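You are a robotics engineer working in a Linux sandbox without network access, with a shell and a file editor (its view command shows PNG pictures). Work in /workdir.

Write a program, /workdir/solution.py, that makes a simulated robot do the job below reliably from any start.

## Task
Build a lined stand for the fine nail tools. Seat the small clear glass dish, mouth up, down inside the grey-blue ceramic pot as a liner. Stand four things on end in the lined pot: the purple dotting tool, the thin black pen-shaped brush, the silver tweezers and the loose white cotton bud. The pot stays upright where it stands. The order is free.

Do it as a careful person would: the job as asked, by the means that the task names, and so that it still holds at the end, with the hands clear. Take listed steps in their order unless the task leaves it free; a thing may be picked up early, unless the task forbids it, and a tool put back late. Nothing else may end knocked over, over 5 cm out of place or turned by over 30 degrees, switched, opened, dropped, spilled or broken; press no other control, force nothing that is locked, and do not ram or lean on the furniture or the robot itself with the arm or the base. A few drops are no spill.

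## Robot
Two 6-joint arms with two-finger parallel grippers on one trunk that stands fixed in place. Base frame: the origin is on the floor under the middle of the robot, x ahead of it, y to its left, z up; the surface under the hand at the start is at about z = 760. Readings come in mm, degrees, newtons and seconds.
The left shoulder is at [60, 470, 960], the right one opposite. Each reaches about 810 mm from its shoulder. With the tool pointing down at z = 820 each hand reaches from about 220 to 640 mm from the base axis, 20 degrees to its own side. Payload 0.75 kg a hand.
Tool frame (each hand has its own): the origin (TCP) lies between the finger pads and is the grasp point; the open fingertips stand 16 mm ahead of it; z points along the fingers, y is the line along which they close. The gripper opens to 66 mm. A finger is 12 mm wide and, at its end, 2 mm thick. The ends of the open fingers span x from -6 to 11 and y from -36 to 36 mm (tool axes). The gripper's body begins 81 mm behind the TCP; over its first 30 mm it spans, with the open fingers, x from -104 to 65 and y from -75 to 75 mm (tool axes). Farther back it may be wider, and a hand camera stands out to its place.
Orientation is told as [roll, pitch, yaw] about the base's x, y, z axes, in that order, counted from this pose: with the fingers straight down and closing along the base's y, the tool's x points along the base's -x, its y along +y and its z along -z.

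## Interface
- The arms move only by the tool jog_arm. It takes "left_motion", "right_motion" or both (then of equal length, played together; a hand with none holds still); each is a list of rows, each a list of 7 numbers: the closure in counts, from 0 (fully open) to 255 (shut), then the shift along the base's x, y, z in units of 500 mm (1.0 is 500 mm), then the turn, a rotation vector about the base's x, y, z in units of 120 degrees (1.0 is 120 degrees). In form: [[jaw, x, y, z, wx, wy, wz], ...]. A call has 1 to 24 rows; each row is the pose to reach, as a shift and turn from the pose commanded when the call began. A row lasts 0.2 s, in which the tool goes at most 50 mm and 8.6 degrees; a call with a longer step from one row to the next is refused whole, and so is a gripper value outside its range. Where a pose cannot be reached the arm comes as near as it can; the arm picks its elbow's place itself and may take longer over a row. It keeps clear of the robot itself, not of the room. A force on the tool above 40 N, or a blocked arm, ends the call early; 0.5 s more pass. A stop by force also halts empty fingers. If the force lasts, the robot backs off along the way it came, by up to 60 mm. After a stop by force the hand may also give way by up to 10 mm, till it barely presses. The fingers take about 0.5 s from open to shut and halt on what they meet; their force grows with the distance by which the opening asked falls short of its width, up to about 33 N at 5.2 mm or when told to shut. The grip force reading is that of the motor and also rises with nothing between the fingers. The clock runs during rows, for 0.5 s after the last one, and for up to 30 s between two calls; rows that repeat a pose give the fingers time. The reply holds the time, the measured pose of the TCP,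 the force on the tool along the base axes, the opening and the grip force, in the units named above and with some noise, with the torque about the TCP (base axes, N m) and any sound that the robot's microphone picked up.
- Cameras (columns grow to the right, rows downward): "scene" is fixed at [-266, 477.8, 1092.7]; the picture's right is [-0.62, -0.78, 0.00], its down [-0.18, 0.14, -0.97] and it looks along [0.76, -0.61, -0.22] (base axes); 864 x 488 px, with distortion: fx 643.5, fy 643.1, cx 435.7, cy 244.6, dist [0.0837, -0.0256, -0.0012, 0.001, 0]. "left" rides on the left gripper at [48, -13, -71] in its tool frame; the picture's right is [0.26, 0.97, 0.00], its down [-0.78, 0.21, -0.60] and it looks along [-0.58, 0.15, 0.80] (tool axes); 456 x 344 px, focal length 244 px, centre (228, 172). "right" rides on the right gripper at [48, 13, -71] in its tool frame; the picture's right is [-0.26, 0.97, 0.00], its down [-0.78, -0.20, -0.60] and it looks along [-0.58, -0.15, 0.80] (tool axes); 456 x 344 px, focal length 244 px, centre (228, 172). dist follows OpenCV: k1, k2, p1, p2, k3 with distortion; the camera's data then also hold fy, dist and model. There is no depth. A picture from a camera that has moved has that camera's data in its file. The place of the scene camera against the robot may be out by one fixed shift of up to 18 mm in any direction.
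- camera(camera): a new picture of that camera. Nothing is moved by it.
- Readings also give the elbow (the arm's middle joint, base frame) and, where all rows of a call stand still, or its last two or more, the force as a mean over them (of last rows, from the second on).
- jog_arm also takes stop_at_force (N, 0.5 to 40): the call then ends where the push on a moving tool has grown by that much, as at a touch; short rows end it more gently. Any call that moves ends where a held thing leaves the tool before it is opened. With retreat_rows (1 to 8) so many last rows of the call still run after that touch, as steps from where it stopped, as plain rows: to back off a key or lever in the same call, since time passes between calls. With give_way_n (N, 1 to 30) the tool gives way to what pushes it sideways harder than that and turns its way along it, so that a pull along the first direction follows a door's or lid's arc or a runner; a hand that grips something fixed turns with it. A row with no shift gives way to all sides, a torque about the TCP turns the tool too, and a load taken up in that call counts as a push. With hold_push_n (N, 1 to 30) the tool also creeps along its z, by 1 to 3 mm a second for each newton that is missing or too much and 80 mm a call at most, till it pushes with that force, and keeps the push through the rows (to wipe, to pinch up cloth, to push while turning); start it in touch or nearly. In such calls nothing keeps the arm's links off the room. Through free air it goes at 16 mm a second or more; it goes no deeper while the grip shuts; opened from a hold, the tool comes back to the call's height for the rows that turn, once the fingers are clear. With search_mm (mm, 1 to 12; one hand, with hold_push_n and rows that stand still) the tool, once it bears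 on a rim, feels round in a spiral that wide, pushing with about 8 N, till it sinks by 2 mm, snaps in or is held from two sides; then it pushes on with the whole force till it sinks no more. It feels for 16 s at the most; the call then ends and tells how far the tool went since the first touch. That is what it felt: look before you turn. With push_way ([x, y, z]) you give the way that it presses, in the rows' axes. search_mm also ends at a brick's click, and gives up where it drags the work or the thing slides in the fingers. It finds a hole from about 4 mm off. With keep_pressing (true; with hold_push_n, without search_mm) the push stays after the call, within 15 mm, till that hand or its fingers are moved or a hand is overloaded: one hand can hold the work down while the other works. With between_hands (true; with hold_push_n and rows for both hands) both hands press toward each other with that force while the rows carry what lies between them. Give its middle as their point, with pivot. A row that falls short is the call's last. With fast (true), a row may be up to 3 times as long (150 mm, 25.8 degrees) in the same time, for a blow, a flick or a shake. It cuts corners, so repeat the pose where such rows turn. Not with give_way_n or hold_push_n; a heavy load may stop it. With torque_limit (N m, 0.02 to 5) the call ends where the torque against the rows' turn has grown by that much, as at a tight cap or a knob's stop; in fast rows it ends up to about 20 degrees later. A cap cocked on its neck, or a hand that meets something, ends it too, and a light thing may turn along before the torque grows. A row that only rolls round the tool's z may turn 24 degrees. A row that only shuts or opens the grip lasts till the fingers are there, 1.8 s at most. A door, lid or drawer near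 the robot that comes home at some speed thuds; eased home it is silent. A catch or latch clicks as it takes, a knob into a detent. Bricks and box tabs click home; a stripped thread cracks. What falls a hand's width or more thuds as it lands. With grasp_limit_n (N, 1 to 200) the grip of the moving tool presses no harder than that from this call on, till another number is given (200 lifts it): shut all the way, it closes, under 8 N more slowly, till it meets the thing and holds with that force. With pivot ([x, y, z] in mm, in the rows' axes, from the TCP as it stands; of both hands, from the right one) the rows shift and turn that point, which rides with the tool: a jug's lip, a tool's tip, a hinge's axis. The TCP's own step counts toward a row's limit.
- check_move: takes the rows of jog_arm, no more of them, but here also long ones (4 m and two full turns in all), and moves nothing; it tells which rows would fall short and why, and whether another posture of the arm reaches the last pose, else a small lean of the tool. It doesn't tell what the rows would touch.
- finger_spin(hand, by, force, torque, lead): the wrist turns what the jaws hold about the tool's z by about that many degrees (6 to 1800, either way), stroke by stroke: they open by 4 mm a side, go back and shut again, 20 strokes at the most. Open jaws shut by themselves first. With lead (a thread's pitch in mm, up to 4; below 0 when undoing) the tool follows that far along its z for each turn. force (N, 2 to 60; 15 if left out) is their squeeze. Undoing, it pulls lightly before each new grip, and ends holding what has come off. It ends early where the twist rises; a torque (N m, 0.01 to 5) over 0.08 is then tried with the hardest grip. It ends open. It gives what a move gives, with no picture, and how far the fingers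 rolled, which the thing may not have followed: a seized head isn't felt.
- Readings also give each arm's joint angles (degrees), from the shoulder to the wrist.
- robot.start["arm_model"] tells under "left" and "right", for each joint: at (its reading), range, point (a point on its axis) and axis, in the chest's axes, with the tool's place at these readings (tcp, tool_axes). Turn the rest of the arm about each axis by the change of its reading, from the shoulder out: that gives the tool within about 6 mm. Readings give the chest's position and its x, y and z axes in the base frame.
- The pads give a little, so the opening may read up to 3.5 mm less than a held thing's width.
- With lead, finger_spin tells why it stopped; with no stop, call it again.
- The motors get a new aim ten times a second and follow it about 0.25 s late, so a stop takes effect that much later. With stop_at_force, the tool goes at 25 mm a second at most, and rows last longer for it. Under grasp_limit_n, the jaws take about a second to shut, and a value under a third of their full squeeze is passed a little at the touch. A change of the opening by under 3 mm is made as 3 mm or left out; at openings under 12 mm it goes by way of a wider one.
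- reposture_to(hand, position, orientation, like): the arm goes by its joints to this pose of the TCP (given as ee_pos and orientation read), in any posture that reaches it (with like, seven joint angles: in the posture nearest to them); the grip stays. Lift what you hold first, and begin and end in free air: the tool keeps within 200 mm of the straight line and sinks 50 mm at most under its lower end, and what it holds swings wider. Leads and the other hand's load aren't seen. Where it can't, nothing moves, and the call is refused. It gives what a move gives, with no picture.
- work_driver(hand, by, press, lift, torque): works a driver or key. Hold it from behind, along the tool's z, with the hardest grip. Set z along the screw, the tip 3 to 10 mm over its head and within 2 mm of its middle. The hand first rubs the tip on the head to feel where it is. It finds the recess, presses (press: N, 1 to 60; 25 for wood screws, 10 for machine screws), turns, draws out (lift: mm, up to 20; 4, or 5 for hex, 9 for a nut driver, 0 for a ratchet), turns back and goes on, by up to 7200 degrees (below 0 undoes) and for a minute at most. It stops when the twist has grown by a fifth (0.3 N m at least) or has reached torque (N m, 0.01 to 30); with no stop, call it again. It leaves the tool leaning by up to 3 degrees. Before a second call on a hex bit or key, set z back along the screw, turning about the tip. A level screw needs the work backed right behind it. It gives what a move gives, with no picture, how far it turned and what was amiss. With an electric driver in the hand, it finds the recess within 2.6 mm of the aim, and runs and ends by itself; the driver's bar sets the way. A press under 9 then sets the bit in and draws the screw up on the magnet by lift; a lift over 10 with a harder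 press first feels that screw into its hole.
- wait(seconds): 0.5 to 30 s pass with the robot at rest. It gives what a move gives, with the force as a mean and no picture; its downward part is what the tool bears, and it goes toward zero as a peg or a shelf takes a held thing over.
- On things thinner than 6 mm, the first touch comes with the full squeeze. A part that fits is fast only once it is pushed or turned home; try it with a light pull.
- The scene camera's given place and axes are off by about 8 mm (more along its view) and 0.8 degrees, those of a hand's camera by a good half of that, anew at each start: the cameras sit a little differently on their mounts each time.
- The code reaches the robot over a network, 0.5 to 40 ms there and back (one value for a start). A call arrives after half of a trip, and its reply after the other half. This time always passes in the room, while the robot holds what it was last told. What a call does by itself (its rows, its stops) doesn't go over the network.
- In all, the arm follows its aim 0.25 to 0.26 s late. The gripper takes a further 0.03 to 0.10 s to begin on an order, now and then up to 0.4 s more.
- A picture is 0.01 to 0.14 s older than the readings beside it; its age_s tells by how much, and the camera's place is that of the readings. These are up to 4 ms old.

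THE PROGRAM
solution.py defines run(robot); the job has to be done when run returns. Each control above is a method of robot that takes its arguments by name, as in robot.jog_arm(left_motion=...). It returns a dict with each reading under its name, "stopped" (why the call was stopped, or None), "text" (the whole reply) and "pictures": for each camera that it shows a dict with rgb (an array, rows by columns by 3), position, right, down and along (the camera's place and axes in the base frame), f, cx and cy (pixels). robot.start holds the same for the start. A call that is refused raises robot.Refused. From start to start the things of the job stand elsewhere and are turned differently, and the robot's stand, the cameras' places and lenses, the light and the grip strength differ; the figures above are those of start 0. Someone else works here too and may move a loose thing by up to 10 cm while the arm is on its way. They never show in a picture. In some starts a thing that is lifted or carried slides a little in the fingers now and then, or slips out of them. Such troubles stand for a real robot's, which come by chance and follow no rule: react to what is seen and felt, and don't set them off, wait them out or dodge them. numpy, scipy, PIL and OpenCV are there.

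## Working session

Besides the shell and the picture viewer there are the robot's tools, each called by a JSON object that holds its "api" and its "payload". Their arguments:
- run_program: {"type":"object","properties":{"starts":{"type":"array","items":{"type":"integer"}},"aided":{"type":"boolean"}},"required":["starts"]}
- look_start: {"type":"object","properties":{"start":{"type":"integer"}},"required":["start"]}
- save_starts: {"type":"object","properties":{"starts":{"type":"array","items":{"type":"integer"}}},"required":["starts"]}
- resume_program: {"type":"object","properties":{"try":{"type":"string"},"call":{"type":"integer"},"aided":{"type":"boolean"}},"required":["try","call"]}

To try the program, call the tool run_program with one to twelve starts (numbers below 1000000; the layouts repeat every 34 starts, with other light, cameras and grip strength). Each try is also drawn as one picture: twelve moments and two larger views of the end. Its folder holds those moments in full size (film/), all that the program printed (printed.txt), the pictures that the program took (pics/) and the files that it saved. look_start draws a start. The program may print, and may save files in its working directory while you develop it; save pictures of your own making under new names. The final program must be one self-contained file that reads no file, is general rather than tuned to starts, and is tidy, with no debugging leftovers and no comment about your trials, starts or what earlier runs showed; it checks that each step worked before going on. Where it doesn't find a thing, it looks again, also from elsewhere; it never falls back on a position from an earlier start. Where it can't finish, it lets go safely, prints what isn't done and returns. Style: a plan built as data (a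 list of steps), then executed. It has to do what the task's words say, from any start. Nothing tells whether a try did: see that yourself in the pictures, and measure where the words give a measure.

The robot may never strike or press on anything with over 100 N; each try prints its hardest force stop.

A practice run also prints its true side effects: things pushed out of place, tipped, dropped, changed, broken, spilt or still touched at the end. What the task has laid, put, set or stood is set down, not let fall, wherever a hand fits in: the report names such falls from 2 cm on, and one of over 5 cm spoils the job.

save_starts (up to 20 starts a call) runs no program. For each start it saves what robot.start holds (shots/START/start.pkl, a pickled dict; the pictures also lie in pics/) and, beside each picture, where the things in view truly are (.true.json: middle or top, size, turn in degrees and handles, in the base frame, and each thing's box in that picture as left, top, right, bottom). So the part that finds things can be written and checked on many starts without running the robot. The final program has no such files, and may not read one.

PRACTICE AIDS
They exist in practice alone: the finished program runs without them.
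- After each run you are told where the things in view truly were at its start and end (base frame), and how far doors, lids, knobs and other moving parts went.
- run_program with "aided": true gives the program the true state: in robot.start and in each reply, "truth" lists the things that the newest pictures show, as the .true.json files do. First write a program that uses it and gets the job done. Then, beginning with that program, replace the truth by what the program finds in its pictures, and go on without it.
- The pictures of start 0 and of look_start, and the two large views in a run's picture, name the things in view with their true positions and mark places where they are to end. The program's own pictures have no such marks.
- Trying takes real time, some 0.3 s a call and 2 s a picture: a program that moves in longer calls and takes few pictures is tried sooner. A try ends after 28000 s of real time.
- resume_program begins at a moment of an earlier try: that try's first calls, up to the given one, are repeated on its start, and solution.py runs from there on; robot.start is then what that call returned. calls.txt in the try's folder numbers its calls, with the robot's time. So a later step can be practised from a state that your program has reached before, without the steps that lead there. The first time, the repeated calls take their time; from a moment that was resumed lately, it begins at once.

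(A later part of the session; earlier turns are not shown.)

```bash
cd /workdir; cat src/e_plan.py
```

```text
# ------------------------------------------------------------------------------------------
# What is known of the table, and which poses suit it
# ------------------------------------------------------------------------------------------
RIM = TABLE + POT.height
POT_FLOOR = TABLE + 6.0
LINER_FLOOR = POT_FLOOR + 6.5
CLUTTER_HEIGHT = TABLE + 72.0      # of the tallest things beside the work strip
WALL_SLOPE = 8.0                   # of the dish
PINCH_DEPTH = 9.0
LEAN = 10.0                        # of a rod when it is let go, away from the robot
HOVER = RIM + 18.0


def vessel_points(vessel, middle):
    return np.vstack([circle(middle, vessel.radius, middle[2] + way * vessel.height / 2) for way in (-1, 1)])


def thing_points(thing, spot):
    return vessel_points(thing, spot.middle) if isinstance(thing, Vessel) else rod_line(thing, spot)


def is_there(thing, spot, view):
    if thing is DISH:
        seen = find_vessel(DISH, [view], around(spot, 8))
        return seen.score >= DISH.least_score and np.linalg.norm(seen.middle - spot.middle) < 4
    return rod_presence(thing, spot, view) > 0.45


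class Table:
    """Where the things lie, which of them are in the pot, and what else is in the way."""

    def __init__(self):
        self.spots = {}
        self.wanted = [DISH, *RODS]     # what is not yet known to be in the pot
        self.standing = []              # rods that may stand in it
        self.liner_offset = np.zeros(3)
        self.patterned = None
        self.to_clutter = None

    @property
    def pot(self):
        return self.spots[POT].middle

    @property
    def pot_top(self):
        return max([RIM] + [LINER_FLOOR + rod.length for rod in self.standing])

    @property
    def height(self):
        """The level above which an arm may travel freely."""
        return 20 + max(CLUTTER_HEIGHT, self.pot_top)

    def hidden(self):
        """The pot and what stands in it, which cover a part of the table in any picture."""
        spread = (self.pot_top - RIM) / 2
        top = circle(self.pot + [spread / 2, 0, 0], POT.radius + spread / 2, self.pot_top)
        return [np.vstack([vessel_points(POT, self.pot), top])]

    @staticmethod
    def lookup(values, points):
        cells = (points[..., :2] - WORK_AREA[0])[..., ::-1]
        return ndimage.map_coordinates(values, np.moveaxis(cells, -1, 0), order=0, mode="nearest")

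    def read(self, views):
        """Notes afresh where everything is, from pictures of the whole table."""
        self.spots = {}
        for vessel in (POT, DISH):
            if vessel in (POT, *self.wanted):
                spot = find_vessel(vessel, views, WORK_AREA, self.hidden() if vessel is DISH else ())
                note(vessel.name, spot.middle, spot.score)
                if spot.score >= vessel.least_score:
                    self.spots[vessel] = spot
                elif vessel is POT:
                    raise Trouble("the pot was not found")
        contrast = contrast_map(views, WORK_AREA, self.hidden())
        if self.patterned is None:
            self.patterned = patterned(contrast)
        contrast[self.patterned > 0] = 0
        self.spots.update(find_rods([rod for rod in RODS if rod in self.wanted], contrast, WORK_AREA[0]))
        free = 1 - (busy(contrast) | self.patterned)
        for vessel in {POT, DISH} & set(self.spots):
            cv2.circle(free, np.round(self.spots[vessel].middle[:2] - WORK_AREA[0]).astype(int).tolist(),
                       int(vessel.radius + 15), 1, -1)
        self.to_clutter = cv2.distanceTransform(free, cv2.DIST_L2, 5)

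    def find(self, thing, view, believed):
        """Where one picture shows the thing, near the place at which it is believed to be."""
        area = around(believed, 150)
        if thing is DISH:
            for area in (around(believed, 8), area):
                spot = find_vessel(DISH, [view], area, self.hidden())
                if spot.score >= DISH.least_score:
                    return Spot(spot.middle, believed.angle, spot.score)
            return None
        contrast = contrast_map([view], area, self.hidden())
        contrast[self.lookup(self.patterned, plane_grid(*area, TABLE)) > 0] = 0
        for other in set(RODS) & set(self.spots) - {thing}:
            blank(contrast, other, self.spots[other], area[0])
        spot = find_rods([rod for rod in RODS if rod in self.wanted], contrast, area[0]).get(thing)
        if spot and not thing.point and heading(spot.angle) @ heading(believed.angle) < 0:
            spot.angle += 180
        return spot

    def crowding(self, points, skip=None):
        """A cost that grows as these points come near to anything but `skip`."""
        def gap(sideways, top):
            return np.hypot(np.maximum(sideways, 0), np.maximum(points[:, 2] - top, 0)).min()

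        cost = 0.4 * max(10 - gap(self.lookup(self.to_clutter, points), CLUTTER_HEIGHT), 0)
        for thing, spot in self.spots.items():
            if thing is skip:
                continue
            if isinstance(thing, Vessel):
                sideways = np.linalg.norm(points[:, :2] - spot.middle[:2], axis=1) - thing.radius
                cost += 0.4 * max(9 - gap(sideways, TABLE + thing.height), 0) ** 2
            else:
                sideways = cdist(points[:, :2], rod_line(thing, spot, 40)[:, :2]).min(axis=1)
                cost += 0.6 * max(5 - gap(sideways - thing.thickness / 2, TABLE + thing.thickness), 0) ** 2
        return cost + self.crowding_of_pot(points)

    def crowding_of_pot(self, points):
        """The same for the rods that stand in the pot, and for the robot's own stand."""
        tops = [self.pot + (LINER_FLOOR - self.pot[2]) * UP + rod.length * about_y(26) @ UP
                for rod in self.standing]
        stems = [np.linspace(at_height(self.pot + [23, 0, 0], RIM), top, 8) for top in tops]
        cost = 0.5 * max(25 - cdist(points, np.vstack(stems)).min(), 0) if stems else 0.0
        return cost + 50 * np.any((points[:, 0] < 205) & (points[:, 2] < 845))


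@dataclass
class Grasp:
    """A hand's pose on a thing that lies at the origin with its head along x."""
    thing: object
    arm: Arm
    tip: np.ndarray
    axes: np.ndarray
    opening: float
    cost: float

    def pose(self, spot):
        swing = about_z(spot.angle)
        return at_height(spot.middle, TABLE) + swing @ self.tip, swing @ self.axes

    def in_hand(self, points):
        return (points - self.tip) @ self.axes


def strain(arm, poses):
    """A cost for poses near the arm's limits; infinite where one is out of reach."""
    ease = min(arm.chain.ease(arm.chain.solve(*pose)) for pose in poses)
    return np.inf if ease < 0 else 0.04 * max(14 - ease, 0) ** 2


def dish_grasps(arm):
    """Pinches of the wall, with the pads along its slope."""
    for side, pitch, yaw in itertools.product((1, -1), (0, 10, -10, 20, -20), range(0, 360, 15)):
        wall = (DISH.radius + DISH.bore) / 2 - PINCH_DEPTH * np.tan(np.radians(WALL_SLOPE))
        tip = at_height(wall * heading(yaw + 90 * side), DISH.height - PINCH_DEPTH)
        yield Grasp(DISH, arm, tip, hand_axes(yaw, pitch, side * WALL_SLOPE), 16.0, 0.5 * abs(pitch))


def rod_grasps(rod, arm):
    """Grips across the rod at table level, with the camera toward the end that goes down."""
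    pitches = (12, 6, 18, 0) if rod is BUD else (20, 12, 4, 28)
    for (rank, hold), (order, pitch), roll, slack, yaw in itertools.product(
            enumerate(rod.holds), enumerate(pitches), (0, 10, -10, 20, -20), (14, 8), (0, 180)):
        axes, opening = hand_axes(yaw, pitch, roll), rod.thickness + slack
        lift = -(hand_points(opening) @ axes[2]).min()
        cost = 1.5 * rank + order + abs(roll) * (0.3 if rod.point else 1.5) + 2 * (slack < 10)
        if yaw and rod is not BUD:
            cost += 100 if rod.point else 5
        yield Grasp(rod, arm, at_height((hold - rod.length / 2) * heading(yaw), lift), axes, opening, cost)


def dish_release(grasp, tilt):
    """Where the tilted dish can be taken deepest, from the middle of the pot's rim."""
    axes = turn(tilt * np.cross(unit(at_height(grasp.tip, 0)), UP)) @ grasp.axes
    shape = np.vstack([circle([0, 0], DISH.radius, DISH.height), circle([0, 0], DISH.radius - 4, 0)])
    dish = grasp.in_hand(shape) @ axes.T
    fingers = np.vstack([finger_points(9, sign, 2.0) for sign in (1, -1)]) @ axes.T
    best = None
    for out in np.arange(8, 20, 0.5):
        tip = out * unit(at_height(grasp.tip, 0))
        if np.linalg.norm((dish + tip)[:, :2], axis=1).max() < POT.bore - 2.5:
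            depth = fingers[np.linalg.norm((fingers + tip)[:, :2], axis=1) > POT.bore - 1.5, 2].min()
            depth = min(depth, RIM + dish[:, 2].min() - POT_FLOOR - 3)
            if best is None or depth > -best[2]:
                best = at_height(tip, -depth)
    return best, axes


def plan_lining(grasp, table):
    """The cost of the best pose at which to let the dish go, and that pose."""
    options = [(np.inf, None)]
    for tilt in (30, 34, 38):
        tip, axes = dish_release(grasp, tilt)
        for yaw in range(0, 360, 15):
            pose = at_height(table.pot, RIM) + about_z(yaw) @ tip, about_z(yaw) @ axes
            above = at_height(pose[0], RIM + 52), pose[1]
            options.append((strain(grasp.arm, [pose, above]) + (tilt - 30) / 4 + 1.5 * max(24 + tip[2], 0), pose))
    return min(options, key=lambda option: option[0])


@dataclass
class Held:
    """A rod in the hand frame: its foot, and the way from there to its head."""
    foot: np.ndarray
    way: np.ndarray

    @classmethod
    def by(cls, grasp):
        half = grasp.thing.length / 2 * np.sign(grasp.axes[0, 0])
        foot, head = grasp.in_hand(np.array([[half, 0, 0], [-half, 0, 0]]) + grasp.thing.thickness / 2 * UP)
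        return cls(foot, unit(head - foot))

    def pose(self, foot, yaw):
        """The hand's pose that stands the rod on this point, with the fingers pointing along yaw."""
        slope = np.degrees(np.arctan2(-self.way[2], -self.way[0]))
        axes = about_y(LEAN) @ hand_axes(yaw, slope - 90)
        return foot - axes @ self.foot, axes


def standing_poses(rod, held, table, yaw):
    """Poses on a rod's way into the pot: beside it, over it, and down in it."""
    seat = table.pot + table.liner_offset + [*rod.seat, 0]
    tip, axes = held.pose(at_height(seat, LINER_FLOOR + 7), yaw)
    fingers = tip + hand_points(20) @ axes.T
    across = np.abs(np.linalg.norm(fingers[:, :2] - table.pot[:2], axis=1) - POT.bore - 2) < 8
    tip = tip + max(RIM + 4 - fingers[across, 2].min(initial=np.inf), 0) * UP
    over = held.pose(at_height(seat, RIM + 32), yaw)[0]
    return (over - 45 * heading(yaw), axes), (over, axes), (tip, axes)


def plan_standing(arm, rod, held, table, yaws=range(-105, 106, 15)):
    """The cost of the best bearing from which to stand a rod in the pot, and that bearing."""
    options = [(np.inf, None)]
    for yaw in yaws:
        poses = standing_poses(rod, held, table, yaw)
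        tip, axes = poses[-1]
        cost = strain(arm, poses + ((tip - 45 * axes[:, 2], axes),))
        if cost < np.inf:
            cost += table.crowding(tip + hand_points(20) @ axes.T, POT)
            options.append((cost + abs(yaw - 60 * arm.chain.side) / 30, yaw))
    return min(options, key=lambda option: option[0])


def plan_grasp(thing, spot, arms, table):
    """The best grasp, and whether its arm can then take the thing straight to the pot."""
    options = []
    for arm in arms:
        for grasp in dish_grasps(arm) if thing is DISH else rod_grasps(thing, arm):
            tip, axes = grasp.pose(spot)
            grasp.cost += strain(arm, [(tip, axes), (at_height(tip, HOVER), axes)])
            if grasp.cost < np.inf:
                grasp.cost += table.crowding(tip + hand_points(grasp.opening) @ axes.T, thing)
                options.append(grasp)
    best = np.inf, None, False
    onward = {}
    for grasp in sorted(options, key=lambda option: option.cost):
        if grasp.cost >= best[0]:
            break
        kind = grasp.arm, *np.round(grasp.axes[2], 2)
        if kind not in onward:
            onward[kind] = (plan_lining(grasp, table) if thing is DISH
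                            else plan_standing(grasp.arm, thing, Held.by(grasp), table))[0]
        direct = onward[kind] < 30 and grasp.cost < 100
        cost = grasp.cost + onward[kind] if direct else grasp.cost % 100 + 30
        if cost < best[0]:
            best = cost, grasp, direct
    if best[1] is None:
        raise Trouble(f"no hand can reach the {thing.name}")
    return best[1:]


def plan_put_down(grasp, arms, table):
    """A free place for what is held, if possible one from which it can be taken to the pot."""
    arm, thing = grasp.arm, grasp.thing
    level = TABLE + (thing.height if thing is DISH else thing.thickness) / 2
    options = []
    for x, y, angle in itertools.product(range(300, 480, 25), range(-75, 126, 25), range(0, 360, 30)):
        spot = Spot(np.array([x, y, level]), angle, 1.0)
        tip, axes = grasp.pose(spot)
        cost = strain(arm, [(tip, axes), (at_height(tip, HOVER), axes)])
        if cost < np.inf:
            room = [circle(point, 25, TABLE)[::2] for point in thing_points(thing, spot)[::5]]
            cost += table.crowding(np.vstack([*room, tip + hand_points(20) @ axes.T]))
            options.append((cost + np.hypot(x - 340, y) / 20, spot))
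    if not options:
        raise Trouble(f"there is no place to put the {thing.name} down")
    options.sort(key=lambda option: option[0])
    tried = set()
    for cost, spot in options:
        kind = (*spot.middle,) if thing is DISH else spot.angle
        if cost < options[0][0] + 12 and kind not in tried:
            tried.add(kind)
            if plan_grasp(thing, spot, arms, table)[1]:
                return spot
    return options[0][1]


def watching_pose(arm, target, yaw, slope, distance):
    """The hand's pose at which its camera looks along yaw, `slope` degrees down, at the target."""
    axes = hand_axes(yaw, slope - 66)
    camera = target - distance * about_z(yaw) @ about_y(slope)[:, 0]
    return camera - axes @ (arm.chain.mount[0] - TIP_IN_TOOL), axes


def plan_watching(arm, target, yaw, slope, nearest, table, other=None):
    """A post for one hand's camera, about as asked, clear of the other arm's outline."""
    options = [(np.inf, None)]
    for swing, steeper, distance in itertools.product(range(-90, 91, 15), (0, -10, 10, -20), range(nearest, 420, 30)):
        pose = watching_pose(arm, target, yaw + swing, slope + steeper, distance)
        cost = strain(arm, [pose]) + (swing / 25) ** 2 + (steeper / 10) ** 2 + distance / 30
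        if cost < min(option[0] for option in options):
            q = arm.chain.solve(*pose)
            way = np.linspace(arm.chain.solve(*arm.rest_pose), q, 5)[2:]
            gap = np.inf if other is None else min(cdist(arm.chain.outline(step), other).min() for step in way)
            if gap > 40 and arm.lowest(q) > table.height - 10:
                options.append((cost + max(80 - gap, 0) / 5, pose))
    if len(options) == 1:
        raise Trouble(f"the {arm.name} camera cannot be brought to look at {np.round(target)}")
    return min(options, key=lambda option: option[0])[1]
```

```bash
cd /workdir; cat src/d_find.py src/e_watch.py src/c_calib.py; cat dev/rec.py dev/load.py dev/li.py dev/sm.py dev/tl.py dev/cl.py
```

```text
# ------------------------------------------------------------------------------------------
# The things of the job, and how they are found on the table
# ------------------------------------------------------------------------------------------
WORK_AREA = np.array([[250.0, -340.0], [650.0, 340.0]])


@dataclass(frozen=True)
class Vessel:
    """A round, open thing; it is known by its level circles (radius, height, weight)."""
    name: str
    radius: float
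    bore: float
    height: float
    grip: tuple        # least and greatest opening of fingers that hold it properly
    circles: tuple
    faintest_edge: float
    least_score: float


@dataclass(frozen=True)
class Rod:
    """A long, thin thing; it is known by strokes (from, to, sideways at both, width, shade).

    Lengths count from the foot, which is the end that it is to stand on.
    """
    name: str
    length: float
    thickness: float
    point: float       # length of its fine end; a rod without one may stand either way up
    holds: tuple       # where to grip it, best first
    grip: tuple        # least and greatest opening of fingers that hold it properly
    seat: tuple        # where in the liner to put its foot
    strokes: tuple
    tint: tuple
    detail: float
    faintest: float
    least_score: float


@dataclass
class Spot:
    """Where a thing was seen: its middle, and for a rod the bearing from foot to head."""
    middle: np.ndarray
    angle: float
    score: float

    def gap(self, other):
        """Millimetres plus degrees between two sightings."""
        return np.linalg.norm(self.middle - other.middle) + abs((self.angle - other.angle + 180) % 360 - 180)


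GREY, PURPLE = (1 / 3, 1 / 3, 1 / 3), (0.5, -1.0, 0.5)
POT = Vessel("pot", 32, 27, 70, (), ((27.5, 70, 1), (30.5, 70, 1), (31, 0, 0.5)), 0.03, 0.3)
DISH = Vessel("glass dish", 21, 18, 28, (1.5, 7), ((19, 28, 1), (21, 28, 1), (14, 6.5, 1), (17, 0, 0.6)), 0.004, 0.28)
DOTTER = Rod("dotting tool", 125, 7, 31, (76, 68, 84, 60, 50), (4, 9), (-5, 2), ((0, 94, 0, 7, 1),), PURPLE, 6, 0.03, 0.6)
BRUSH = Rod("brush", 125, 7, 31, (76, 68, 84, 60, 50), (4, 9), (0, -5),
            ((0, 94, 0, 7, -1.1), (0, 105, 0, 14, -0.22), (94, 125, 0, 3, -0.3)), GREY, 6, 0.1, 0.65)
TWEEZERS = Rod("tweezers", 110, 9, 0, (58, 52, 66, 74), (-1, 10), (3, 4),
               ((0, 110, 4.3, 2.5, -0.22), (0, 110, -4.3, 2.5, -0.22), (40, 85, 0, 4, -0.3), (0, 105, 0, 11, -0.15)),
               GREY, 7, 0.02, 0.6)
BUD = Rod("cotton bud", 74, 4, 0, (56, 50), (-1, 5), (7, 0),
          ((0, 74, 0, 9, -0.16), (1, 73, 0, 2.2, 0.22), (2, 13, 0, 4, 0.17), (61, 72, 0, 4, 0.17)),
          GREY, 2.5, 0.01, 0.55)
RODS = (DOTTER, BRUSH, TWEEZERS, BUD)


def around(spot, reach):
    """The part of the work area within this reach of a spot."""
    return np.clip(np.clip(spot.middle[:2].round(), *WORK_AREA) + [[-reach], [reach]], *WORK_AREA)


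def blur(image, sigma):
    return cv2.GaussianBlur(image, (0, 0), sigma)


def peak(scores):
    """The highest score of a map with its column and row, to a fraction of a cell."""
    row, column = np.unravel_index(np.argmax(scores[1:-1, 1:-1]), np.subtract(scores.shape, 2))
    near = scores[row:row + 3, column:column + 3]
    shift = [np.clip((a - c) / min(2 * (a - 2 * b + c), -1e-9), -1, 1) for a, b, c in (near[1], near[:, 1])]
    return float(near[1, 1]), np.array([column + 1, row + 1]) + shift


def find_vessel(vessel, views, area, hidden=(), foot=TABLE):
    """The place where the edges in the pictures best follow the vessel's circles."""
    x, y = np.meshgrid(*[np.arange(-35, 36.0)] * 2)
    radial = (x - 1j * y) ** 2 / np.maximum(x * x + y * y, 1)
    agreement, evidence = 0.0, 0.05
    for height in {circle[1] for circle in vessel.circles}:
        grid = plane_grid(area[0] - 35, area[1] + 35, foot + height)
        edges, weights = 0.0, 0.0
        for view in views:
            top = view.sample(view.shade, grid, cv2.INTER_CUBIC)
            slope = (cv2.Scharr(top, -1, 1, 0) + 1j * cv2.Scharr(top, -1, 0, 1)) / 32
            weight = view.weight(grid, hidden)
            edges = edges + weight * slope ** 2 / (np.abs(slope) ** 2 + vessel.faintest_edge ** 2)
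            weights = weights + weight
        ring = sum(share * np.exp(-(np.hypot(x, y) - radius) ** 2) / (11 * radius)
                   for radius, level, share in vessel.circles if level == height)
        agreement = (agreement + cv2.filter2D(edges.real.copy(), -1, (ring * radial).real)
                     - cv2.filter2D(edges.imag.copy(), -1, (ring * radial).imag))
        evidence = evidence + cv2.filter2D(weights, -1, ring) + 0.15 * ring.sum()
    score, place = peak(blur(agreement / evidence, 1.0)[35:-35, 35:-35])
    return Spot(at_height(area[0] + place, foot + vessel.height / 2), 0.0, score)


def contrast_map(views, area, hidden=()):
    """The table from above, as each colour's contrast with its surroundings."""
    grid = plane_grid(*area, TABLE + 3)
    total, weights = 0.0, 0.02
    for view in views:
        top = view.sample(view.rgb, grid, cv2.INTER_CUBIC)
        weight = view.weight(grid, hidden)[..., None]
        total = total + weight * np.log((top + np.float32(8)) / (cv2.medianBlur(top, 31) + np.float32(8)))
        weights = weights + weight
    return total / weights


def busy(contrast):
    return (blur(np.abs(contrast).mean(axis=2), 2) > 0.07).astype(np.uint8)


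def patterned(contrast):
    """The large areas of the map that are covered with print or with other things."""
    disc = cv2.getStructuringElement(cv2.MORPH_ELLIPSE, (21, 21))
    solid = cv2.morphologyEx(cv2.morphologyEx(busy(contrast), cv2.MORPH_CLOSE, disc), cv2.MORPH_OPEN, disc)
    _, labels, stats, _ = cv2.connectedComponentsWithStats(solid)
    return solid * (stats[:, cv2.CC_STAT_AREA] > 9000)[labels]


def rod_pattern(rod, along, across):
    """How a rod looks at these distances from its middle, and the window that frames it."""
    pattern = np.zeros_like(along)
    u = along + rod.length / 2
    for start, end, splay, width, shade in rod.strokes:
        off = np.abs(across - splay * (u - start) / (end - start))
        pattern += shade * np.clip(np.minimum(width / 2 - off, np.minimum(u - start, end - u)) / 2 + 0.5, 0, 1)
    beyond = np.abs(along) - rod.length / 2
    window = (beyond < 14) * (np.abs(across) < rod.thickness / 2 + 8) * np.where(beyond > 0, 3, 1)
    return pattern - blur(pattern, rod.detail), (window / window.sum()).astype(np.float32)


def correlation(pattern, patch, window, faintest):
    return np.sum(window * pattern * patch) / np.sqrt(
        np.sum(window * (patch ** 2 + faintest ** 2)) * np.sum(window * pattern ** 2) + 1e-12)


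def match_rod(rod, contrast, origin):
    """The place and bearing at which the rod's pattern correlates best with the map."""
    image = contrast @ np.float32(rod.tint)
    image -= blur(image, rod.detail)
    x, y = np.meshgrid(*[np.arange(-80, 81, dtype=np.float32)] * 2)
    rough = []
    for angle in range(0, 180, 4):
        c, s, _ = np.float32(heading(angle))
        pattern, window = rod_pattern(rod, c * x + s * y, c * y - s * x)
        energy = np.maximum(cv2.filter2D(image ** 2, -1, window), 0) + rod.faintest ** 2
        for flip, way in ((0, 1), (180, -1)):
            agreement = cv2.filter2D(image, -1, (pattern * window)[::way, ::way])
            rough.append((*peak(agreement / np.sqrt(energy * np.sum(window * pattern ** 2))), angle + flip))
    along, across = x[60:-60], y[60:-60]
    pattern, window = rod_pattern(rod, along, across)

    def seen(values, pose):
        c, s, _ = heading(pose[2])
        return ndimage.map_coordinates(values, [pose[1] + s * along + c * across, pose[0] + c * along - s * across], order=1)

    def misfit(pose):
        return -correlation(pattern, seen(image, pose), window, rod.faintest)

    _, place, angle = max(rough, key=lambda entry: entry[0])
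    edges = np.abs(contrast.mean(axis=2) - blur(contrast.mean(axis=2), 2.5))
    choices = []
    for start in ([*place, angle], [*(place - rod.point * heading(angle)[:2]), angle + 180]):
        fit = minimize(misfit, start, method="Nelder-Mead",
                       options={"initial_simplex": start + np.vstack([np.zeros(3), 2 * np.eye(3)]), "xatol": 0.1})
        strip = (along > rod.length / 2 - rod.point + 5) & (along < rod.length / 2 - 5) & (np.abs(across) < 4)
        pointed = seen(edges, fit.x)[strip].sum() / 30
        choices.append((pointed - fit.fun, Spot(at_height(origin + fit.x[:2], TABLE + rod.thickness / 2), fit.x[2], float(-fit.fun))))
    return max(choices, key=lambda choice: choice[0])[1]


def rod_presence(rod, spot, view):
    """How well the part that a picture from close by shows matches the rod at this spot."""
    along, across = np.meshgrid(np.arange(-80, 81, dtype=np.float32), np.arange(-20, 21, dtype=np.float32))
    pattern, window = rod_pattern(rod, along, across)
    area = around(spot, 90)
    image = contrast_map([view], area) @ np.float32(rod.tint)
    image -= blur(image, rod.detail)
    scores = []
    for aside in np.arange(-4, 4.1, 0.5):
        points = spot.middle + along[..., None] * heading(spot.angle) + (across[..., None] + aside) * heading(spot.angle + 90)
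        patch = ndimage.map_coordinates(image, [points[..., 1] - area[0, 1], points[..., 0] - area[0, 0]], order=1)
        scores.append(correlation(pattern, patch, window * view.shows(points), rod.faintest))
    return max(scores)


def rod_line(rod, spot, count=26):
    return spot.middle + np.linspace(-0.5, 0.5, count)[:, None] * rod.length * heading(spot.angle)


def blank(image, rod, spot, origin):
    ends = np.round(rod_line(rod, spot, 2)[:, :2] - origin).astype(int).tolist()
    cv2.line(image, *ends, 0, int(rod.thickness + 10))


def find_rods(rods, contrast, origin):
    """Takes the best match first, and rubs it out so that no other rod can claim it."""
    matches = {rod: match_rod(rod, contrast, origin) for rod in rods}
    found = {}
    while matches:
        rod = max(matches, key=lambda key: matches[key].score)
        spot = matches.pop(rod)
        if spot.score >= rod.least_score:
            found[rod] = spot
            blank(contrast, rod, spot, origin)
            for other in matches:
                if cdist(rod_line(rod, spot), [matches[other].middle]).min() < 15:
                    matches[other] = match_rod(other, contrast, origin)
    return found
# ------------------------------------------------------------------------------------------
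# Watching one hand's work with the other hand's camera
# ------------------------------------------------------------------------------------------
def change_map(view, other):
    """For each pixel, from 0 to 1, how surely two pictures from one post differ there."""
    pixels = np.dstack(np.meshgrid(*map(np.arange, view.shade.shape[::-1])))
    points = view.origin + 300 * view.rays(pixels) @ view.axes.T
    new = blur(view.rgb + np.float32(8), 0.7)
    old = other.sample(blur(other.rgb + np.float32(8), 0.7), points, cv2.INTER_CUBIC)
    light = cv2.medianBlur(np.clip(128 * new / old + 0.5, 0, 255).astype(np.uint8), 31) / np.float32(128)
    size = np.sum((new - old * light) ** 2, axis=2)
    edges = cv2.morphologyEx(old.mean(axis=2), cv2.MORPH_GRADIENT, np.ones((3, 3)))
    return size / (size + 8 * np.median(size[view.free > 0]) + (0.4 * edges) ** 2)


def line_evidence(view, change, lines, width, hidden):
    """For each point of these lines, how far a changed stripe of this width runs through it."""
    side = np.cross(lines[:, -1:] - lines[:, :1], lines - view.origin)
    side /= np.linalg.norm(side, axis=-1, keepdims=True)

    def mean(offsets):
        return np.mean([view.sample(change, lines + offset * side) for offset in offsets], axis=0)

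    stripe = mean((-width / 4, 0, width / 4)) - mean((-width / 2 - 3, width / 2 + 3))
    return (stripe - 0.22) * view.shows(lines, hidden)


def measure_held(rod, held, views, poses):
    """How the rod sits in the hand, from two pictures with the hand at two poses; and a score."""
    hold = -held.foot @ held.way
    grip = held.foot + hold * held.way
    along = np.arange(8.0, rod.length)
    guesses = list(itertools.product(np.arange(-48, 49, 1.5), range(-6, 7)))
    ways = np.array([about_y(swing) @ held.way for swing, _ in guesses])
    starts = grip + np.cross(ways, [0, 1, 0]) * np.array(guesses)[:, 1:]
    lines = starts[:, None] - along[:, None] * ways[:, None]
    hidden = [part for tip, axes in poses for part in finger_parts(tip, axes, rod.thickness)]
    evidence = sum(line_evidence(view, change_map(view, other), tip + lines @ axes.T, rod.thickness, hidden)
                   for view, other, (tip, axes) in zip(views, views[::-1], poses))
    scores = np.cumsum(evidence, axis=1) - 0.12 * np.abs(along - hold) - (np.abs(guesses) @ [0.04, 0.3])[:, None]
    line, end = np.unravel_index(np.argmax(scores), scores.shape)
    return Held(lines[line, end], ways[line]), scores[line, end]


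def standing_score(rod, pot, view, earlier, hidden):
    """How clearly the picture shows a rod that leans in the pot and that the earlier ones lack."""
    lines = []
    for angle, out, aside in itertools.product(range(0, 360, 5), (-10, -3, 4, 11), (-6, 0, 6)):
        foot = at_height(pot, LINER_FLOOR) + out * heading(angle) + aside * heading(angle + 90)
        for reach in (POT.bore - rod.thickness / 2, POT.bore - 10):
            way = unit(at_height(pot, RIM) + reach * heading(angle) - foot)
            lines.append(foot + np.arange(20, rod.length - rod.point / 2)[:, None] * way)
    lines = np.array(lines)
    rays = view.origin - lines
    at_rim = lines + rays * (RIM - lines[..., 2:]) / rays[..., 2:]
    in_sight = (lines[..., 2] > RIM) | (np.linalg.norm(at_rim[..., :2] - pot[:2], axis=-1) < POT.bore)
    change = np.min([change_map(view, other) for other in earlier], axis=0)
    return (line_evidence(view, change, lines, rod.thickness, hidden) * in_sight).sum(axis=1).max()


# ------------------------------------------------------------------------------------------
# Calibration: where the cameras and the fingertips truly are
# ------------------------------------------------------------------------------------------
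def plane_grid(low, high, z, step=1.0):
    x, y = np.meshgrid(np.arange(low[0], high[0], step), np.arange(low[1], high[1], step))
    return np.dstack([x, y, np.full_like(x, z)]).astype(np.float32)


def find_fingertips(views):
    """The hand frame's origin in the camera's frame, from the open fingers' outline."""
    view, chain = views[0], views[0].chain
    greys = [cv2.cvtColor(v.rgb, cv2.COLOR_RGB2GRAY).astype(np.float32) for v in views]
    grey = np.percentile([g / np.percentile(g, 80) for g in greys], 70, axis=0).astype(np.float32)
    zoom = 4
    grey = cv2.resize(grey, None, fx=zoom, fy=zoom, interpolation=cv2.INTER_CUBIC)
    _, labels = cv2.connectedComponents((grey < 0.55).astype(np.uint8))
    place, axes = chain.mount
    corners = [np.array([TIP_WIDTH / 2, sign * view.opening / 2, 0]) for sign in (-1, 1)]

    def pixel(point):
        local = axes.T @ (point + TIP_IN_TOOL - place)
        return view.centre + view.focal * local[:2] / local[2]

    seen = []
    for corner in corners:
        sign = np.sign(corner[1])
        inside = pixel(corner + [0, sign * 6, -25])
        rows, columns = np.nonzero(labels == labels[int(inside[1] * zoom), int(inside[0] * zoom)])
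        outline = (np.c_[columns, rows] + 0.5) / zoom - 0.5
        outline = outline[np.linalg.norm(outline - pixel(corner), axis=1) < 40]
        outward = unit(pixel(corner + [1, -sign, 0]) - pixel(corner))
        seen.append(view.rays(outline[np.argmax(outline @ outward)]))
    depths = np.linalg.lstsq(np.c_[-seen[0], seen[1]], axes.T @ (corners[1] - corners[0]), rcond=None)[0]
    tip = (seen[0] * depths[0] + seen[1] * depths[1]) / 2 - axes.T @ [TIP_WIDTH / 2, 0, 0]
    if np.linalg.norm(place + axes @ tip - TIP_IN_TOOL) > 16:
        raise Trouble("the fingertips are not where the camera should show them")
    return tip


def flat_matches(views):
    """Pixels that pairs of pictures show of the same flat pattern on the table."""
    grid = plane_grid((250, -400), (900, 500), MAT)
    sift = cv2.SIFT_create(1500, contrastThreshold=0.02)
    features = []
    for view in views:
        top = view.sample(cv2.cvtColor(view.rgb, cv2.COLOR_RGB2GRAY), grid, cv2.INTER_CUBIC)
        usable = view.shows(grid) & (np.linalg.norm(grid - view.origin, axis=2) < 650)
        keys, descriptors = sift.detectAndCompute(top, cv2.erode(usable.astype(np.uint8), np.ones((7, 7))))
        features.append((np.array([key.pt for key in keys]).reshape(-1, 2) + grid[0, 0, :2], descriptors))
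    pairs = []
    for (i, (a, a_looks)), (j, (b, b_looks)) in itertools.combinations(enumerate(features), 2):
        if min(len(a), len(b)) < 12:
            continue
        near = (np.linalg.norm(a[:, None] - b[None], axis=2) < 110).astype(np.uint8)
        found = [m[0] for m in cv2.BFMatcher().knnMatch(a_looks, b_looks, k=2, mask=near)
                 if len(m) == 2 and m[0].distance < 0.75 * m[1].distance]
        if len(found) < 12:
            continue
        a, b = a[[m.queryIdx for m in found]], b[[m.trainIdx for m in found]]
        warp, agree = cv2.findHomography(a, b, cv2.RANSAC, 1.3)
        if warp is not None and agree.sum() >= 12:
            chosen = np.flatnonzero(agree)[::int(agree.sum()) // 60 + 1]
            pairs.append((i, j, *(views[k].rays(views[k].project(np.c_[p[chosen], np.full(len(chosen), MAT)]))
                                  for k, p in ((i, a), (j, b)))))
    return pairs


def fit_corrections(chains, views, pairs):
    """Corrects both arms so that all pictures agree on the table; returns the misfit in pixels."""
    first, second = (np.concatenate([np.full(len(pair[2]), pair[k]) for pair in pairs]) for k in (0, 1))
    rays = [np.vstack([pair[k] for pair in pairs]) for k in (2, 3)]
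    spread = np.tile(Chain.SPREAD, len(chains))

    def misfit(x):
        corrections = dict(zip(chains, x.reshape(len(chains), -1)))
        origins, axes = map(np.array, zip(*(v.chain.camera(v.q, corrections[v.chain]) for v in views)))
        spots, depths = [], []
        for index, local in zip((first, second), rays):
            direction = np.einsum("nij,nj->ni", axes[index], local)
            depths.append((MAT - origins[index, 2]) / direction[:, 2])
            spots.append(origins[index, :2] + direction[:, :2] * depths[-1][:, None])
        return ((spots[0] - spots[1]) * (2 * views[0].focal / sum(depths))[:, None]).ravel()

    x = np.concatenate([chain.correction for chain in chains])
    for scale in (20, 10, 5, 3, 2, 1, 0.7, 0.7, 0.7):
        error = misfit(x)
        slopes = np.array([(misfit(x + 1e-3 * e) - error) / 1e-3 for e in np.eye(len(x))])
        weight = 0.3 / (1 + (error / scale) ** 2) ** 2
        x = x - np.linalg.solve(slopes * weight @ slopes.T + np.diag(spread ** -2.0),
                                slopes * weight @ error + x / spread ** 2)
    for chain, correction in zip(chains, x.reshape(len(chains), -1)):
        chain.correction = correction
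    for view in views:
        view.place()
    return np.median(np.abs(misfit(x)))




# ---- practice only: records every call for offline replay
class _Recorder:
    def __init__(self, robot):
        self._r, self.start, self.Refused, self.calls = robot, robot.start, robot.Refused, []
    def __getattr__(self, name):
        def call(**kw):
            reply = getattr(self._r, name)(**kw)
            keep = {k: v for k, v in reply.items() if k not in ('pictures',)}
            keep['pictures'] = {c: dict(p) for c, p in reply['pictures'].items()} if name == 'camera' else {}
            self.calls.append((name, kw, keep))
            return reply
        return call
DBG = {'marks': []}
def note(*a):
    def f(x):
        if isinstance(x, np.ndarray): return str(np.round(x, 2 if np.abs(x).max() <= 1 else 1).tolist())
        if isinstance(x, (float, np.floating)): return f'{x:.2f}'
        return str(x)
    print('#%d' % len(DBG['rec'].calls), *map(f, a))
def mark(kind, **kw): DBG['marks'].append((kind, len(DBG['rec'].calls) - 1, kw))
def peek(arm): arm.look()
def keep(job): DBG['chains'] = [(a.chain.correction, a.chain.mount, a.chain.tip_in_camera) for a in job.arms]
_run = run
def run(robot):
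    import pickle, sys, traceback, io, contextlib
    rec = _Recorder(robot)
    out = io.StringIO()
    DBG['rec'] = rec
    try:
        with contextlib.redirect_stdout(out):
            _run(rec)
    except Exception:
        out.write(traceback.format_exc())
        print('CRASH', traceback.format_exc()[-400:])
    finally:
        del DBG['rec']
        start = {k: v for k, v in robot.start.items() if k != 'pictures'}
        start['pictures'] = {c: dict(p) for c, p in robot.start['pictures'].items()}
        pickle.dump((start, rec.calls, globals().get('DBG')), open('rec.pkl', 'wb'))
        open('log.txt', 'w').write(out.getvalue())
        print('\n'.join(l for l in out.getvalue().splitlines() if not l.startswith('#'))[-700:])
"""offline helpers"""
import pickle,glob,sys,os
import numpy as np, cv2
def src(*names):
    g={'note':lambda *a:None}
    for n in names: exec(compile(open(f'/workdir/src/{n}.py').read(),n,'exec'),g)
    return g
class Fake:
    def __init__(s,start): s.start=start
def load(run,G):
    start,calls,dbg=pickle.load(open(f'{run}/rec.pkl','rb'))
    fake=Fake(start)
    arms={n:G['Arm'](fake,n,start) for n in ('left','right')}
    views=[];last=start
    for k,(name,kw,r) in enumerate(calls):
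        if name=='camera':
            a=arms[kw['camera']]; a.reply=last
            fake.camera=lambda camera,r=r:r
            v=a.look(); v.truth={t['name']:t for t in r.get('truth',[])}; v.name=a.name; v.k=k
            v.qs={}
            for n,b in arms.items():
                b.reply=last; v.qs[n]=(b.q,b.opening)
            views.append(v)
        elif 'left_ee_pos' in r: last=r
    if dbg and 'chains' in dbg:
        for a,(c,m,t) in zip(arms.values(),dbg['chains']):
            a.chain.correction=c; a.chain.tip_in_camera=t
        for v in views: v.place()
    return arms,views,dbg,calls,start
def truth(views):
    T={}
    for v in views:
        for k,t in v.truth.items(): T.setdefault(k,t)
    return T
def montage(ims,cols,path,scale=1):
    h=max(i.shape[0] for i in ims); w=max(i.shape[1] for i in ims)
    rows=(len(ims)+cols-1)//cols
    M=np.zeros((rows*h,cols*w,3),np.uint8)
    for k,i in enumerate(ims):
        if i.ndim==2: i=np.dstack([i]*3)
        M[k//cols*h:k//cols*h+i.shape[0],k%cols*w:k%cols*w+i.shape[1]]=i
    if scale!=1: M=cv2.resize(M,None,fx=scale,fy=scale,interpolation=cv2.INTER_AREA if scale<1 else cv2.INTER_CUBIC)
    cv2.imwrite(path,M[...,::-1])
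def ring(c,r,z,n=60):
    a=np.linspace(0,2*np.pi,n); return np.c_[c[0]+r*np.cos(a),c[1]+r*np.sin(a),np.full(n,z)]
def draw(im,v,pts,col,z=1,dots=False):
    p=(v.project(np.asarray(pts,float))+0.5)*z-0.5
    if dots:
        for x in p: cv2.circle(im,tuple(np.round(x*16).astype(int)),16,col,-1,cv2.LINE_AA,4)
    else: cv2.polylines(im,[np.round(p*16).astype(np.int32)],False,col,1,cv2.LINE_AA,4)
import sys; sys.path.insert(0,'dev')
from load import *
G=src('a_geometry','b_arm'); ims=[]
for run in sys.argv[1:]:
  arms,views,dbg,calls,start=load(run,G)
  for kind,k,m in dbg['marks']:
    if kind=='liner':
      for v in [v for v in views if v.k<=k][-2:]:
        c=v.project(m['middle']+[0,0,15]); im=np.clip(v.rgb*(330/np.percentile(v.rgb,85)),0,255).astype(np.uint8)
        im=cv2.resize(cv2.getRectSubPix(im,(110,110),tuple(map(float,c))),None,fx=2.7,fy=2.7,interpolation=cv2.INTER_CUBIC)
        t=v.truth.get('glass dish',{}); cv2.putText(im,f"{run[9:]} {t.get('tilt')}",(3,14),0,0.5,(255,0,0),1); ims.append(im)
montage(ims,6,'dev/m0.png')
"""short summary of runs"""
import sys,re,pickle,numpy as np
N=['tool pot','glass dish','cotton bud','decal tweezers','clean-up brush','dotting tool']
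for run in sys.argv[1:]:
    L=open(run+'/log.txt').read().splitlines(); o=[]
    for l in L:
        k,*w=l.split(' ',2) if l.startswith('#') else ('','!',l)
        t=w[0]; r=w[1] if len(w)>1 else ''
        n=[float(x) for x in re.findall(r'-?\d+\.?\d*',r)]
        if t=='!': 
            if not r.startswith('Done'): o.append('<<'+r[:90]+'>>')
        elif t=='plan': o.append(f"\n  {k} {r[:3]} {'L' if ' left ' in r else 'R'}{n[0]:.0f}{'' if 'True' in r else ' relay'}")
        elif t=='seen': o.append('s'+(f'{n[0]:.2f}/{n[1]:.0f}' if n else '-'))
        elif t=='down': o.append(f'd{np.hypot(n[0],n[1]):.1f},{n[2]:.1f},F{n[5]:.0f}')
        elif t=='gripped': o.append(f'g{n[0]:.1f}')
        elif t=='held': o.append(f'h{np.linalg.norm(n[1:4]):.0f}/{n[4]:.0f}°/{n[5]:.0f}')
        elif t=='in': o.append(f'in{np.hypot(n[0],n[1]):.1f},{n[2]:.1f}@{n[3]:.0f}')
        elif t=='stands': o.append(f'st{n[0]:.0f}')
        elif t=='liner': o.append(f'li{n[3]:.2f},{n[7]:.2f}')
        elif t=='pot' and len(n)==4 and n[2]==0: o.append(f'p{np.hypot(n[0],n[1]):.0f}/{n[3]:.2f}')
        elif t in('GONE','SEARCH','put'): o.append(t)
        elif t=='survey': o.append('sv '+','.join(f'{x:.2f}'[1:] for x in n))
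    start,calls,dbg=pickle.load(open(run+'/rec.pkl','rb')); T={}; T0={}
    for c in calls:
        for t in c[2].get('truth',[]) if c[0]=='camera' else []: T[t['name']]=t; T0.setdefault(t['name'],t)
    e=''
    if 'tool pot' in T:
        P=np.array(T['tool pot']['centre'])
        e=f"\n  END pot{np.linalg.norm(P-T0['tool pot']['centre']):.0f} "+' '.join(f"{n[:2]}{np.hypot(*(np.array(T[n]['centre'])-P)[:2]):.0f},{T[n]['centre'][2]:.0f}/{T[n]['tilt']}" for n in N[1:] if n in T)
    print(run[5:],' '.join(o)+e)
"""timeline of true places; pictures montage: tl.py run [from to]"""
import sys; sys.path.insert(0,'dev')
from load import *
run=sys.argv[1]
start,calls,dbg=pickle.load(open(f'{run}/rec.pkl','rb'))
N=['tool pot','glass dish','dotting tool','clean-up brush','decal tweezers','cotton bud']
if len(sys.argv)==2:
    last={}; out={n:[] for n in N}
    for k,(name,kw,r) in enumerate(calls):
        if name!='camera': continue
        for t in r.get('truth',[]):
            if t['name'] in N:
                c=np.array(t['centre']); p=last.get(t['name'])
                if p is None or np.abs(c-p[0]).max()>1.5 or abs(t['tilt']-p[1])>3:
                    out[t['name']].append(f"{k}:{c[0]:.0f},{c[1]:.0f},{c[2]:.0f}/{t['tilt']}"); last[t['name']]=(c,t['tilt'])
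    for n in N: print(n,' '.join(out[n]))
    print('stops',[(k,r['stopped'][17:70]) for k,(n,kw,r) in enumerate(calls) if r['stopped']])
else:
    a=[int(x) for x in sys.argv[2:]]
    ks=[k for k,c in enumerate(calls) if c[0]=='camera' and (a[0]<=k<=a[1] if len(a)==2 else k in a)]
    ims=[]
    for k in ks:
        n=calls[k][1]['camera']; im=np.array(calls[k][2]['pictures'][n]['rgb'])
        im=np.clip(im*(200/np.percentile(im,85)),0,255).astype(np.uint8)
        cv2.putText(im,f'{k} {n[0]}',(4,336),0,0.6,(255,255,0),2); ims.append(im)
    montage(ims,4 if len(ims)>9 else 3,'dev/m0.png'); print(ks)
"""call list: cl.py run a b"""
import sys; sys.path.insert(0,'dev')
from load import *
G=src('a_geometry','b_arm'); 
arms,views,dbg,calls,start=load(sys.argv[1],G)
a,b=int(sys.argv[2]),int(sys.argv[3])
for k,(n,kw,r) in enumerate(calls):
    if a<=k<=b:
        if n=='camera': print(k,'cam',kw['camera']); continue
        for s in ('left','right'):
            if s+'_motion' in kw:
                A=arms[s]; A.reply=r; m=kw[s+'_motion']
                print(k,s[0],len(m),'jaw',int(m[-1][0]),'d',np.round(np.array(m[-1][1:4])*500,1),'tip',np.round(A.pose[0],1),'low',round(A.lowest(A.q),1),'F',r[s+'_ft_force'],'w',r[s+'_grip_width'],'t',r['time'],(r['stopped'] or '')[:80])
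```

```bash
cd /workdir; python -c "import mujoco; print(mujoco.__version__)"; ls runs; ls runs/009_start6; python dev/sm.py runs/009_start6; cat dev/build.sh
```

```text
3.10.0
003_start26
004_start0
004_start3
004_start6
004_start7
005_start0
005_start3
005_start6
005_start8
006_start1
006_start2
007_start1
007_start12
007_start19
007_start2
008_start1
008_start12
008_start19
008_start2
009_start29
009_start3
009_start31
009_start33
009_start6
009_start8
calls.txt
film
film.png
log.txt
pics
printed.txt
rec.pkl
solution.py
009_start6 sv .52,.47,.95,.88,.82,.79 
  #62 gla L15 s0.39/1 d0.5,2.0,F5 g3.8 p1/0.35 in1.1,-1.2@-15 li0.57,0.36 
  #104 cot L0 s0.79/1 d0.9,0.1,F8 g1.8 p1/0.33 h1/0°/30 in0.8,-0.3@785 st7 
  #141 twe R0 s0.82/1 d1.2,0.5,F6 g1.0 p1/0.25 h6/0°/40 in0.9,1.2@780 st21 
  #180 bru L0 s0.88/1 d0.5,-0.0,F10 g6.9 p1/0.26 h3/0°/72 in0.2,2.3@780 st18 
  #219 dot L0 s0.94/1 d1.7,0.0,F9 g6.9 p0/0.28 h3/0°/79 in0.7,-0.6@780 st20
  END pot1 gl5,786/37 co17,809/158 de22,825/71 cl25,834/158 do24,833/156
cd /workdir && cat src/a_geometry.py src/b_arm.py src/c_calib.py src/d_find.py src/e_*.py src/f_job.py dev/rec.py > solution.py && python3 -c "import solution"
```

```bash
cd /workdir; python dev/cl.py runs/009_start33 186 203; python dev/tl.py runs/009_start33; for r in runs/008* runs/009*; do python dev/tl.py $r | tail -1; done
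```

```text
186 cam left
187 r 2 jaw 255 d [-0.2 -3.1 23.6] tip [451.4 105.  910.5] low 884.4 F [15.4, 13.8, -6.8] w 0.8 t 328.5 
188 cam left
189 r 5 jaw 255 d [ 9.  48.5 -2.9] tip [462.  151.4 930.2] low 900.6 F [-14.5, -15.7, 3.3] w 0.8 t 330.1 
190 cam left
191 r 2 jaw 255 d [  1.4 -10.3   3.5] tip [459.4 144.4 906.5] low 878.4 F [16.7, 17.8, -8.8] w 0.8 t 331.1 
192 r 2 jaw 255 d [  3.8  -1.1 -23.5] tip [463.4 144.3 910.2] low 878.8 F [5.2, 6.4, 1.6] w 0.8 t 332.1 
193 r 9 jaw 255 d [  0.6   0.  -40.9] tip [465.1 143.  876.7] low 845.8 F [1.6, 0.3, 4.7] w 0.8 t 334.4 
194 r 7 jaw 255 d [  0.7   3.2 -20.3] tip [463.1 144.8 849.5] low 819.2 F [-12.2, -13.5, 7.8] w 0.8 t 336.3 
195 r 3 jaw 255 d [-0.5 -0.  -8.8] tip [462.8 144.8 841.7] low 811.5 F [-11.7, -12.4, 7.1] w 0.8 t 337.6 
196 cam left
197 r 3 jaw 177 d [0. 0. 0.] tip [461.3 145.8 842.1] low 811.2 F [-13.2, -12.3, 6.7] w 19.9 t 338.9 
198 r 7 jaw 177 d [ -5.3 -45.8  27.1] tip [455.5 100.2 846.5] low 818.3 F [13.5, 14.3, -9.6] w 19.9 t 340.9 
199 r 6 jaw 177 d [-11.7   9.4  70.7] tip [448.7 107.1 909.1] low 881.9 F [-0.9, 0.4, -7.7] w 19.9 t 342.6 
200 cam left
201 l 17 jaw 0 d [-15.3 211.8  84.4] tip [ 300.   408.6 1024.7] low 1024.4 F [-0.6, -1.5, -9.8] w 65.9 t 346.7 
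202 r 20 jaw 177 d [-141.3 -386.6   81.3] tip [ 329.2 -302.3 1019.5] low 1015.3 F [12.4, 4.5, 2.7] w 19.9 t 351.6 
203 r 6 jaw 177 d [-44.2 -73.4  -7. ] tip [ 286.3 -384.1 1020.8] low 1019.2 F [10.9, 3.2, 2.4] w 19.9 t 353.3 
tool pot 3:453,144,795/0 200:456,140,795/0
glass dish 3:466,26,774/0 77:463,28,794/1 82:385,200,880/29 85:452,145,869/30 93:449,142,793/30 101:450,143,780/0 200:453,140,780/0
dotting tool 3:383,107,764/90 259:379,108,789/90 265:414,161,925/170 267:415,157,926/170 269:458,144,928/170 275:454,145,843/170 279:476,150,828/148
clean-up brush 3:340,117,764/90 219:339,119,788/90 226:412,134,915/167 228:419,127,924/170 230:459,138,926/170 236:462,138,843/170 240:469,142,831/155
decal tweezers 3:402,-180,765/2 180:400,-182,787/0 186:454,108,907/85 188:452,106,906/86 190:463,153,926/88 196:464,146,837/88 200:471,145,819/56 236:474,145,822/63 240:471,145,820/58
cotton bud 3:340,-40,762/90 120:338,-38,784/91 126:451,186,909/171 128:445,182,903/170 130:464,141,898/170 136:465,143,825/169 140:471,142,808/160 200:473,134,808/159
stops [(160, '(right hand): the force on the tool passed its limit ')]
stops []
stops []
stops []
stops []
stops []
stops []
stops [(242, '(left hand): the force on the tool passed its limit a')]
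stops [(160, '(right hand): the force on the tool passed its limit ')]
stops []
stops []
```

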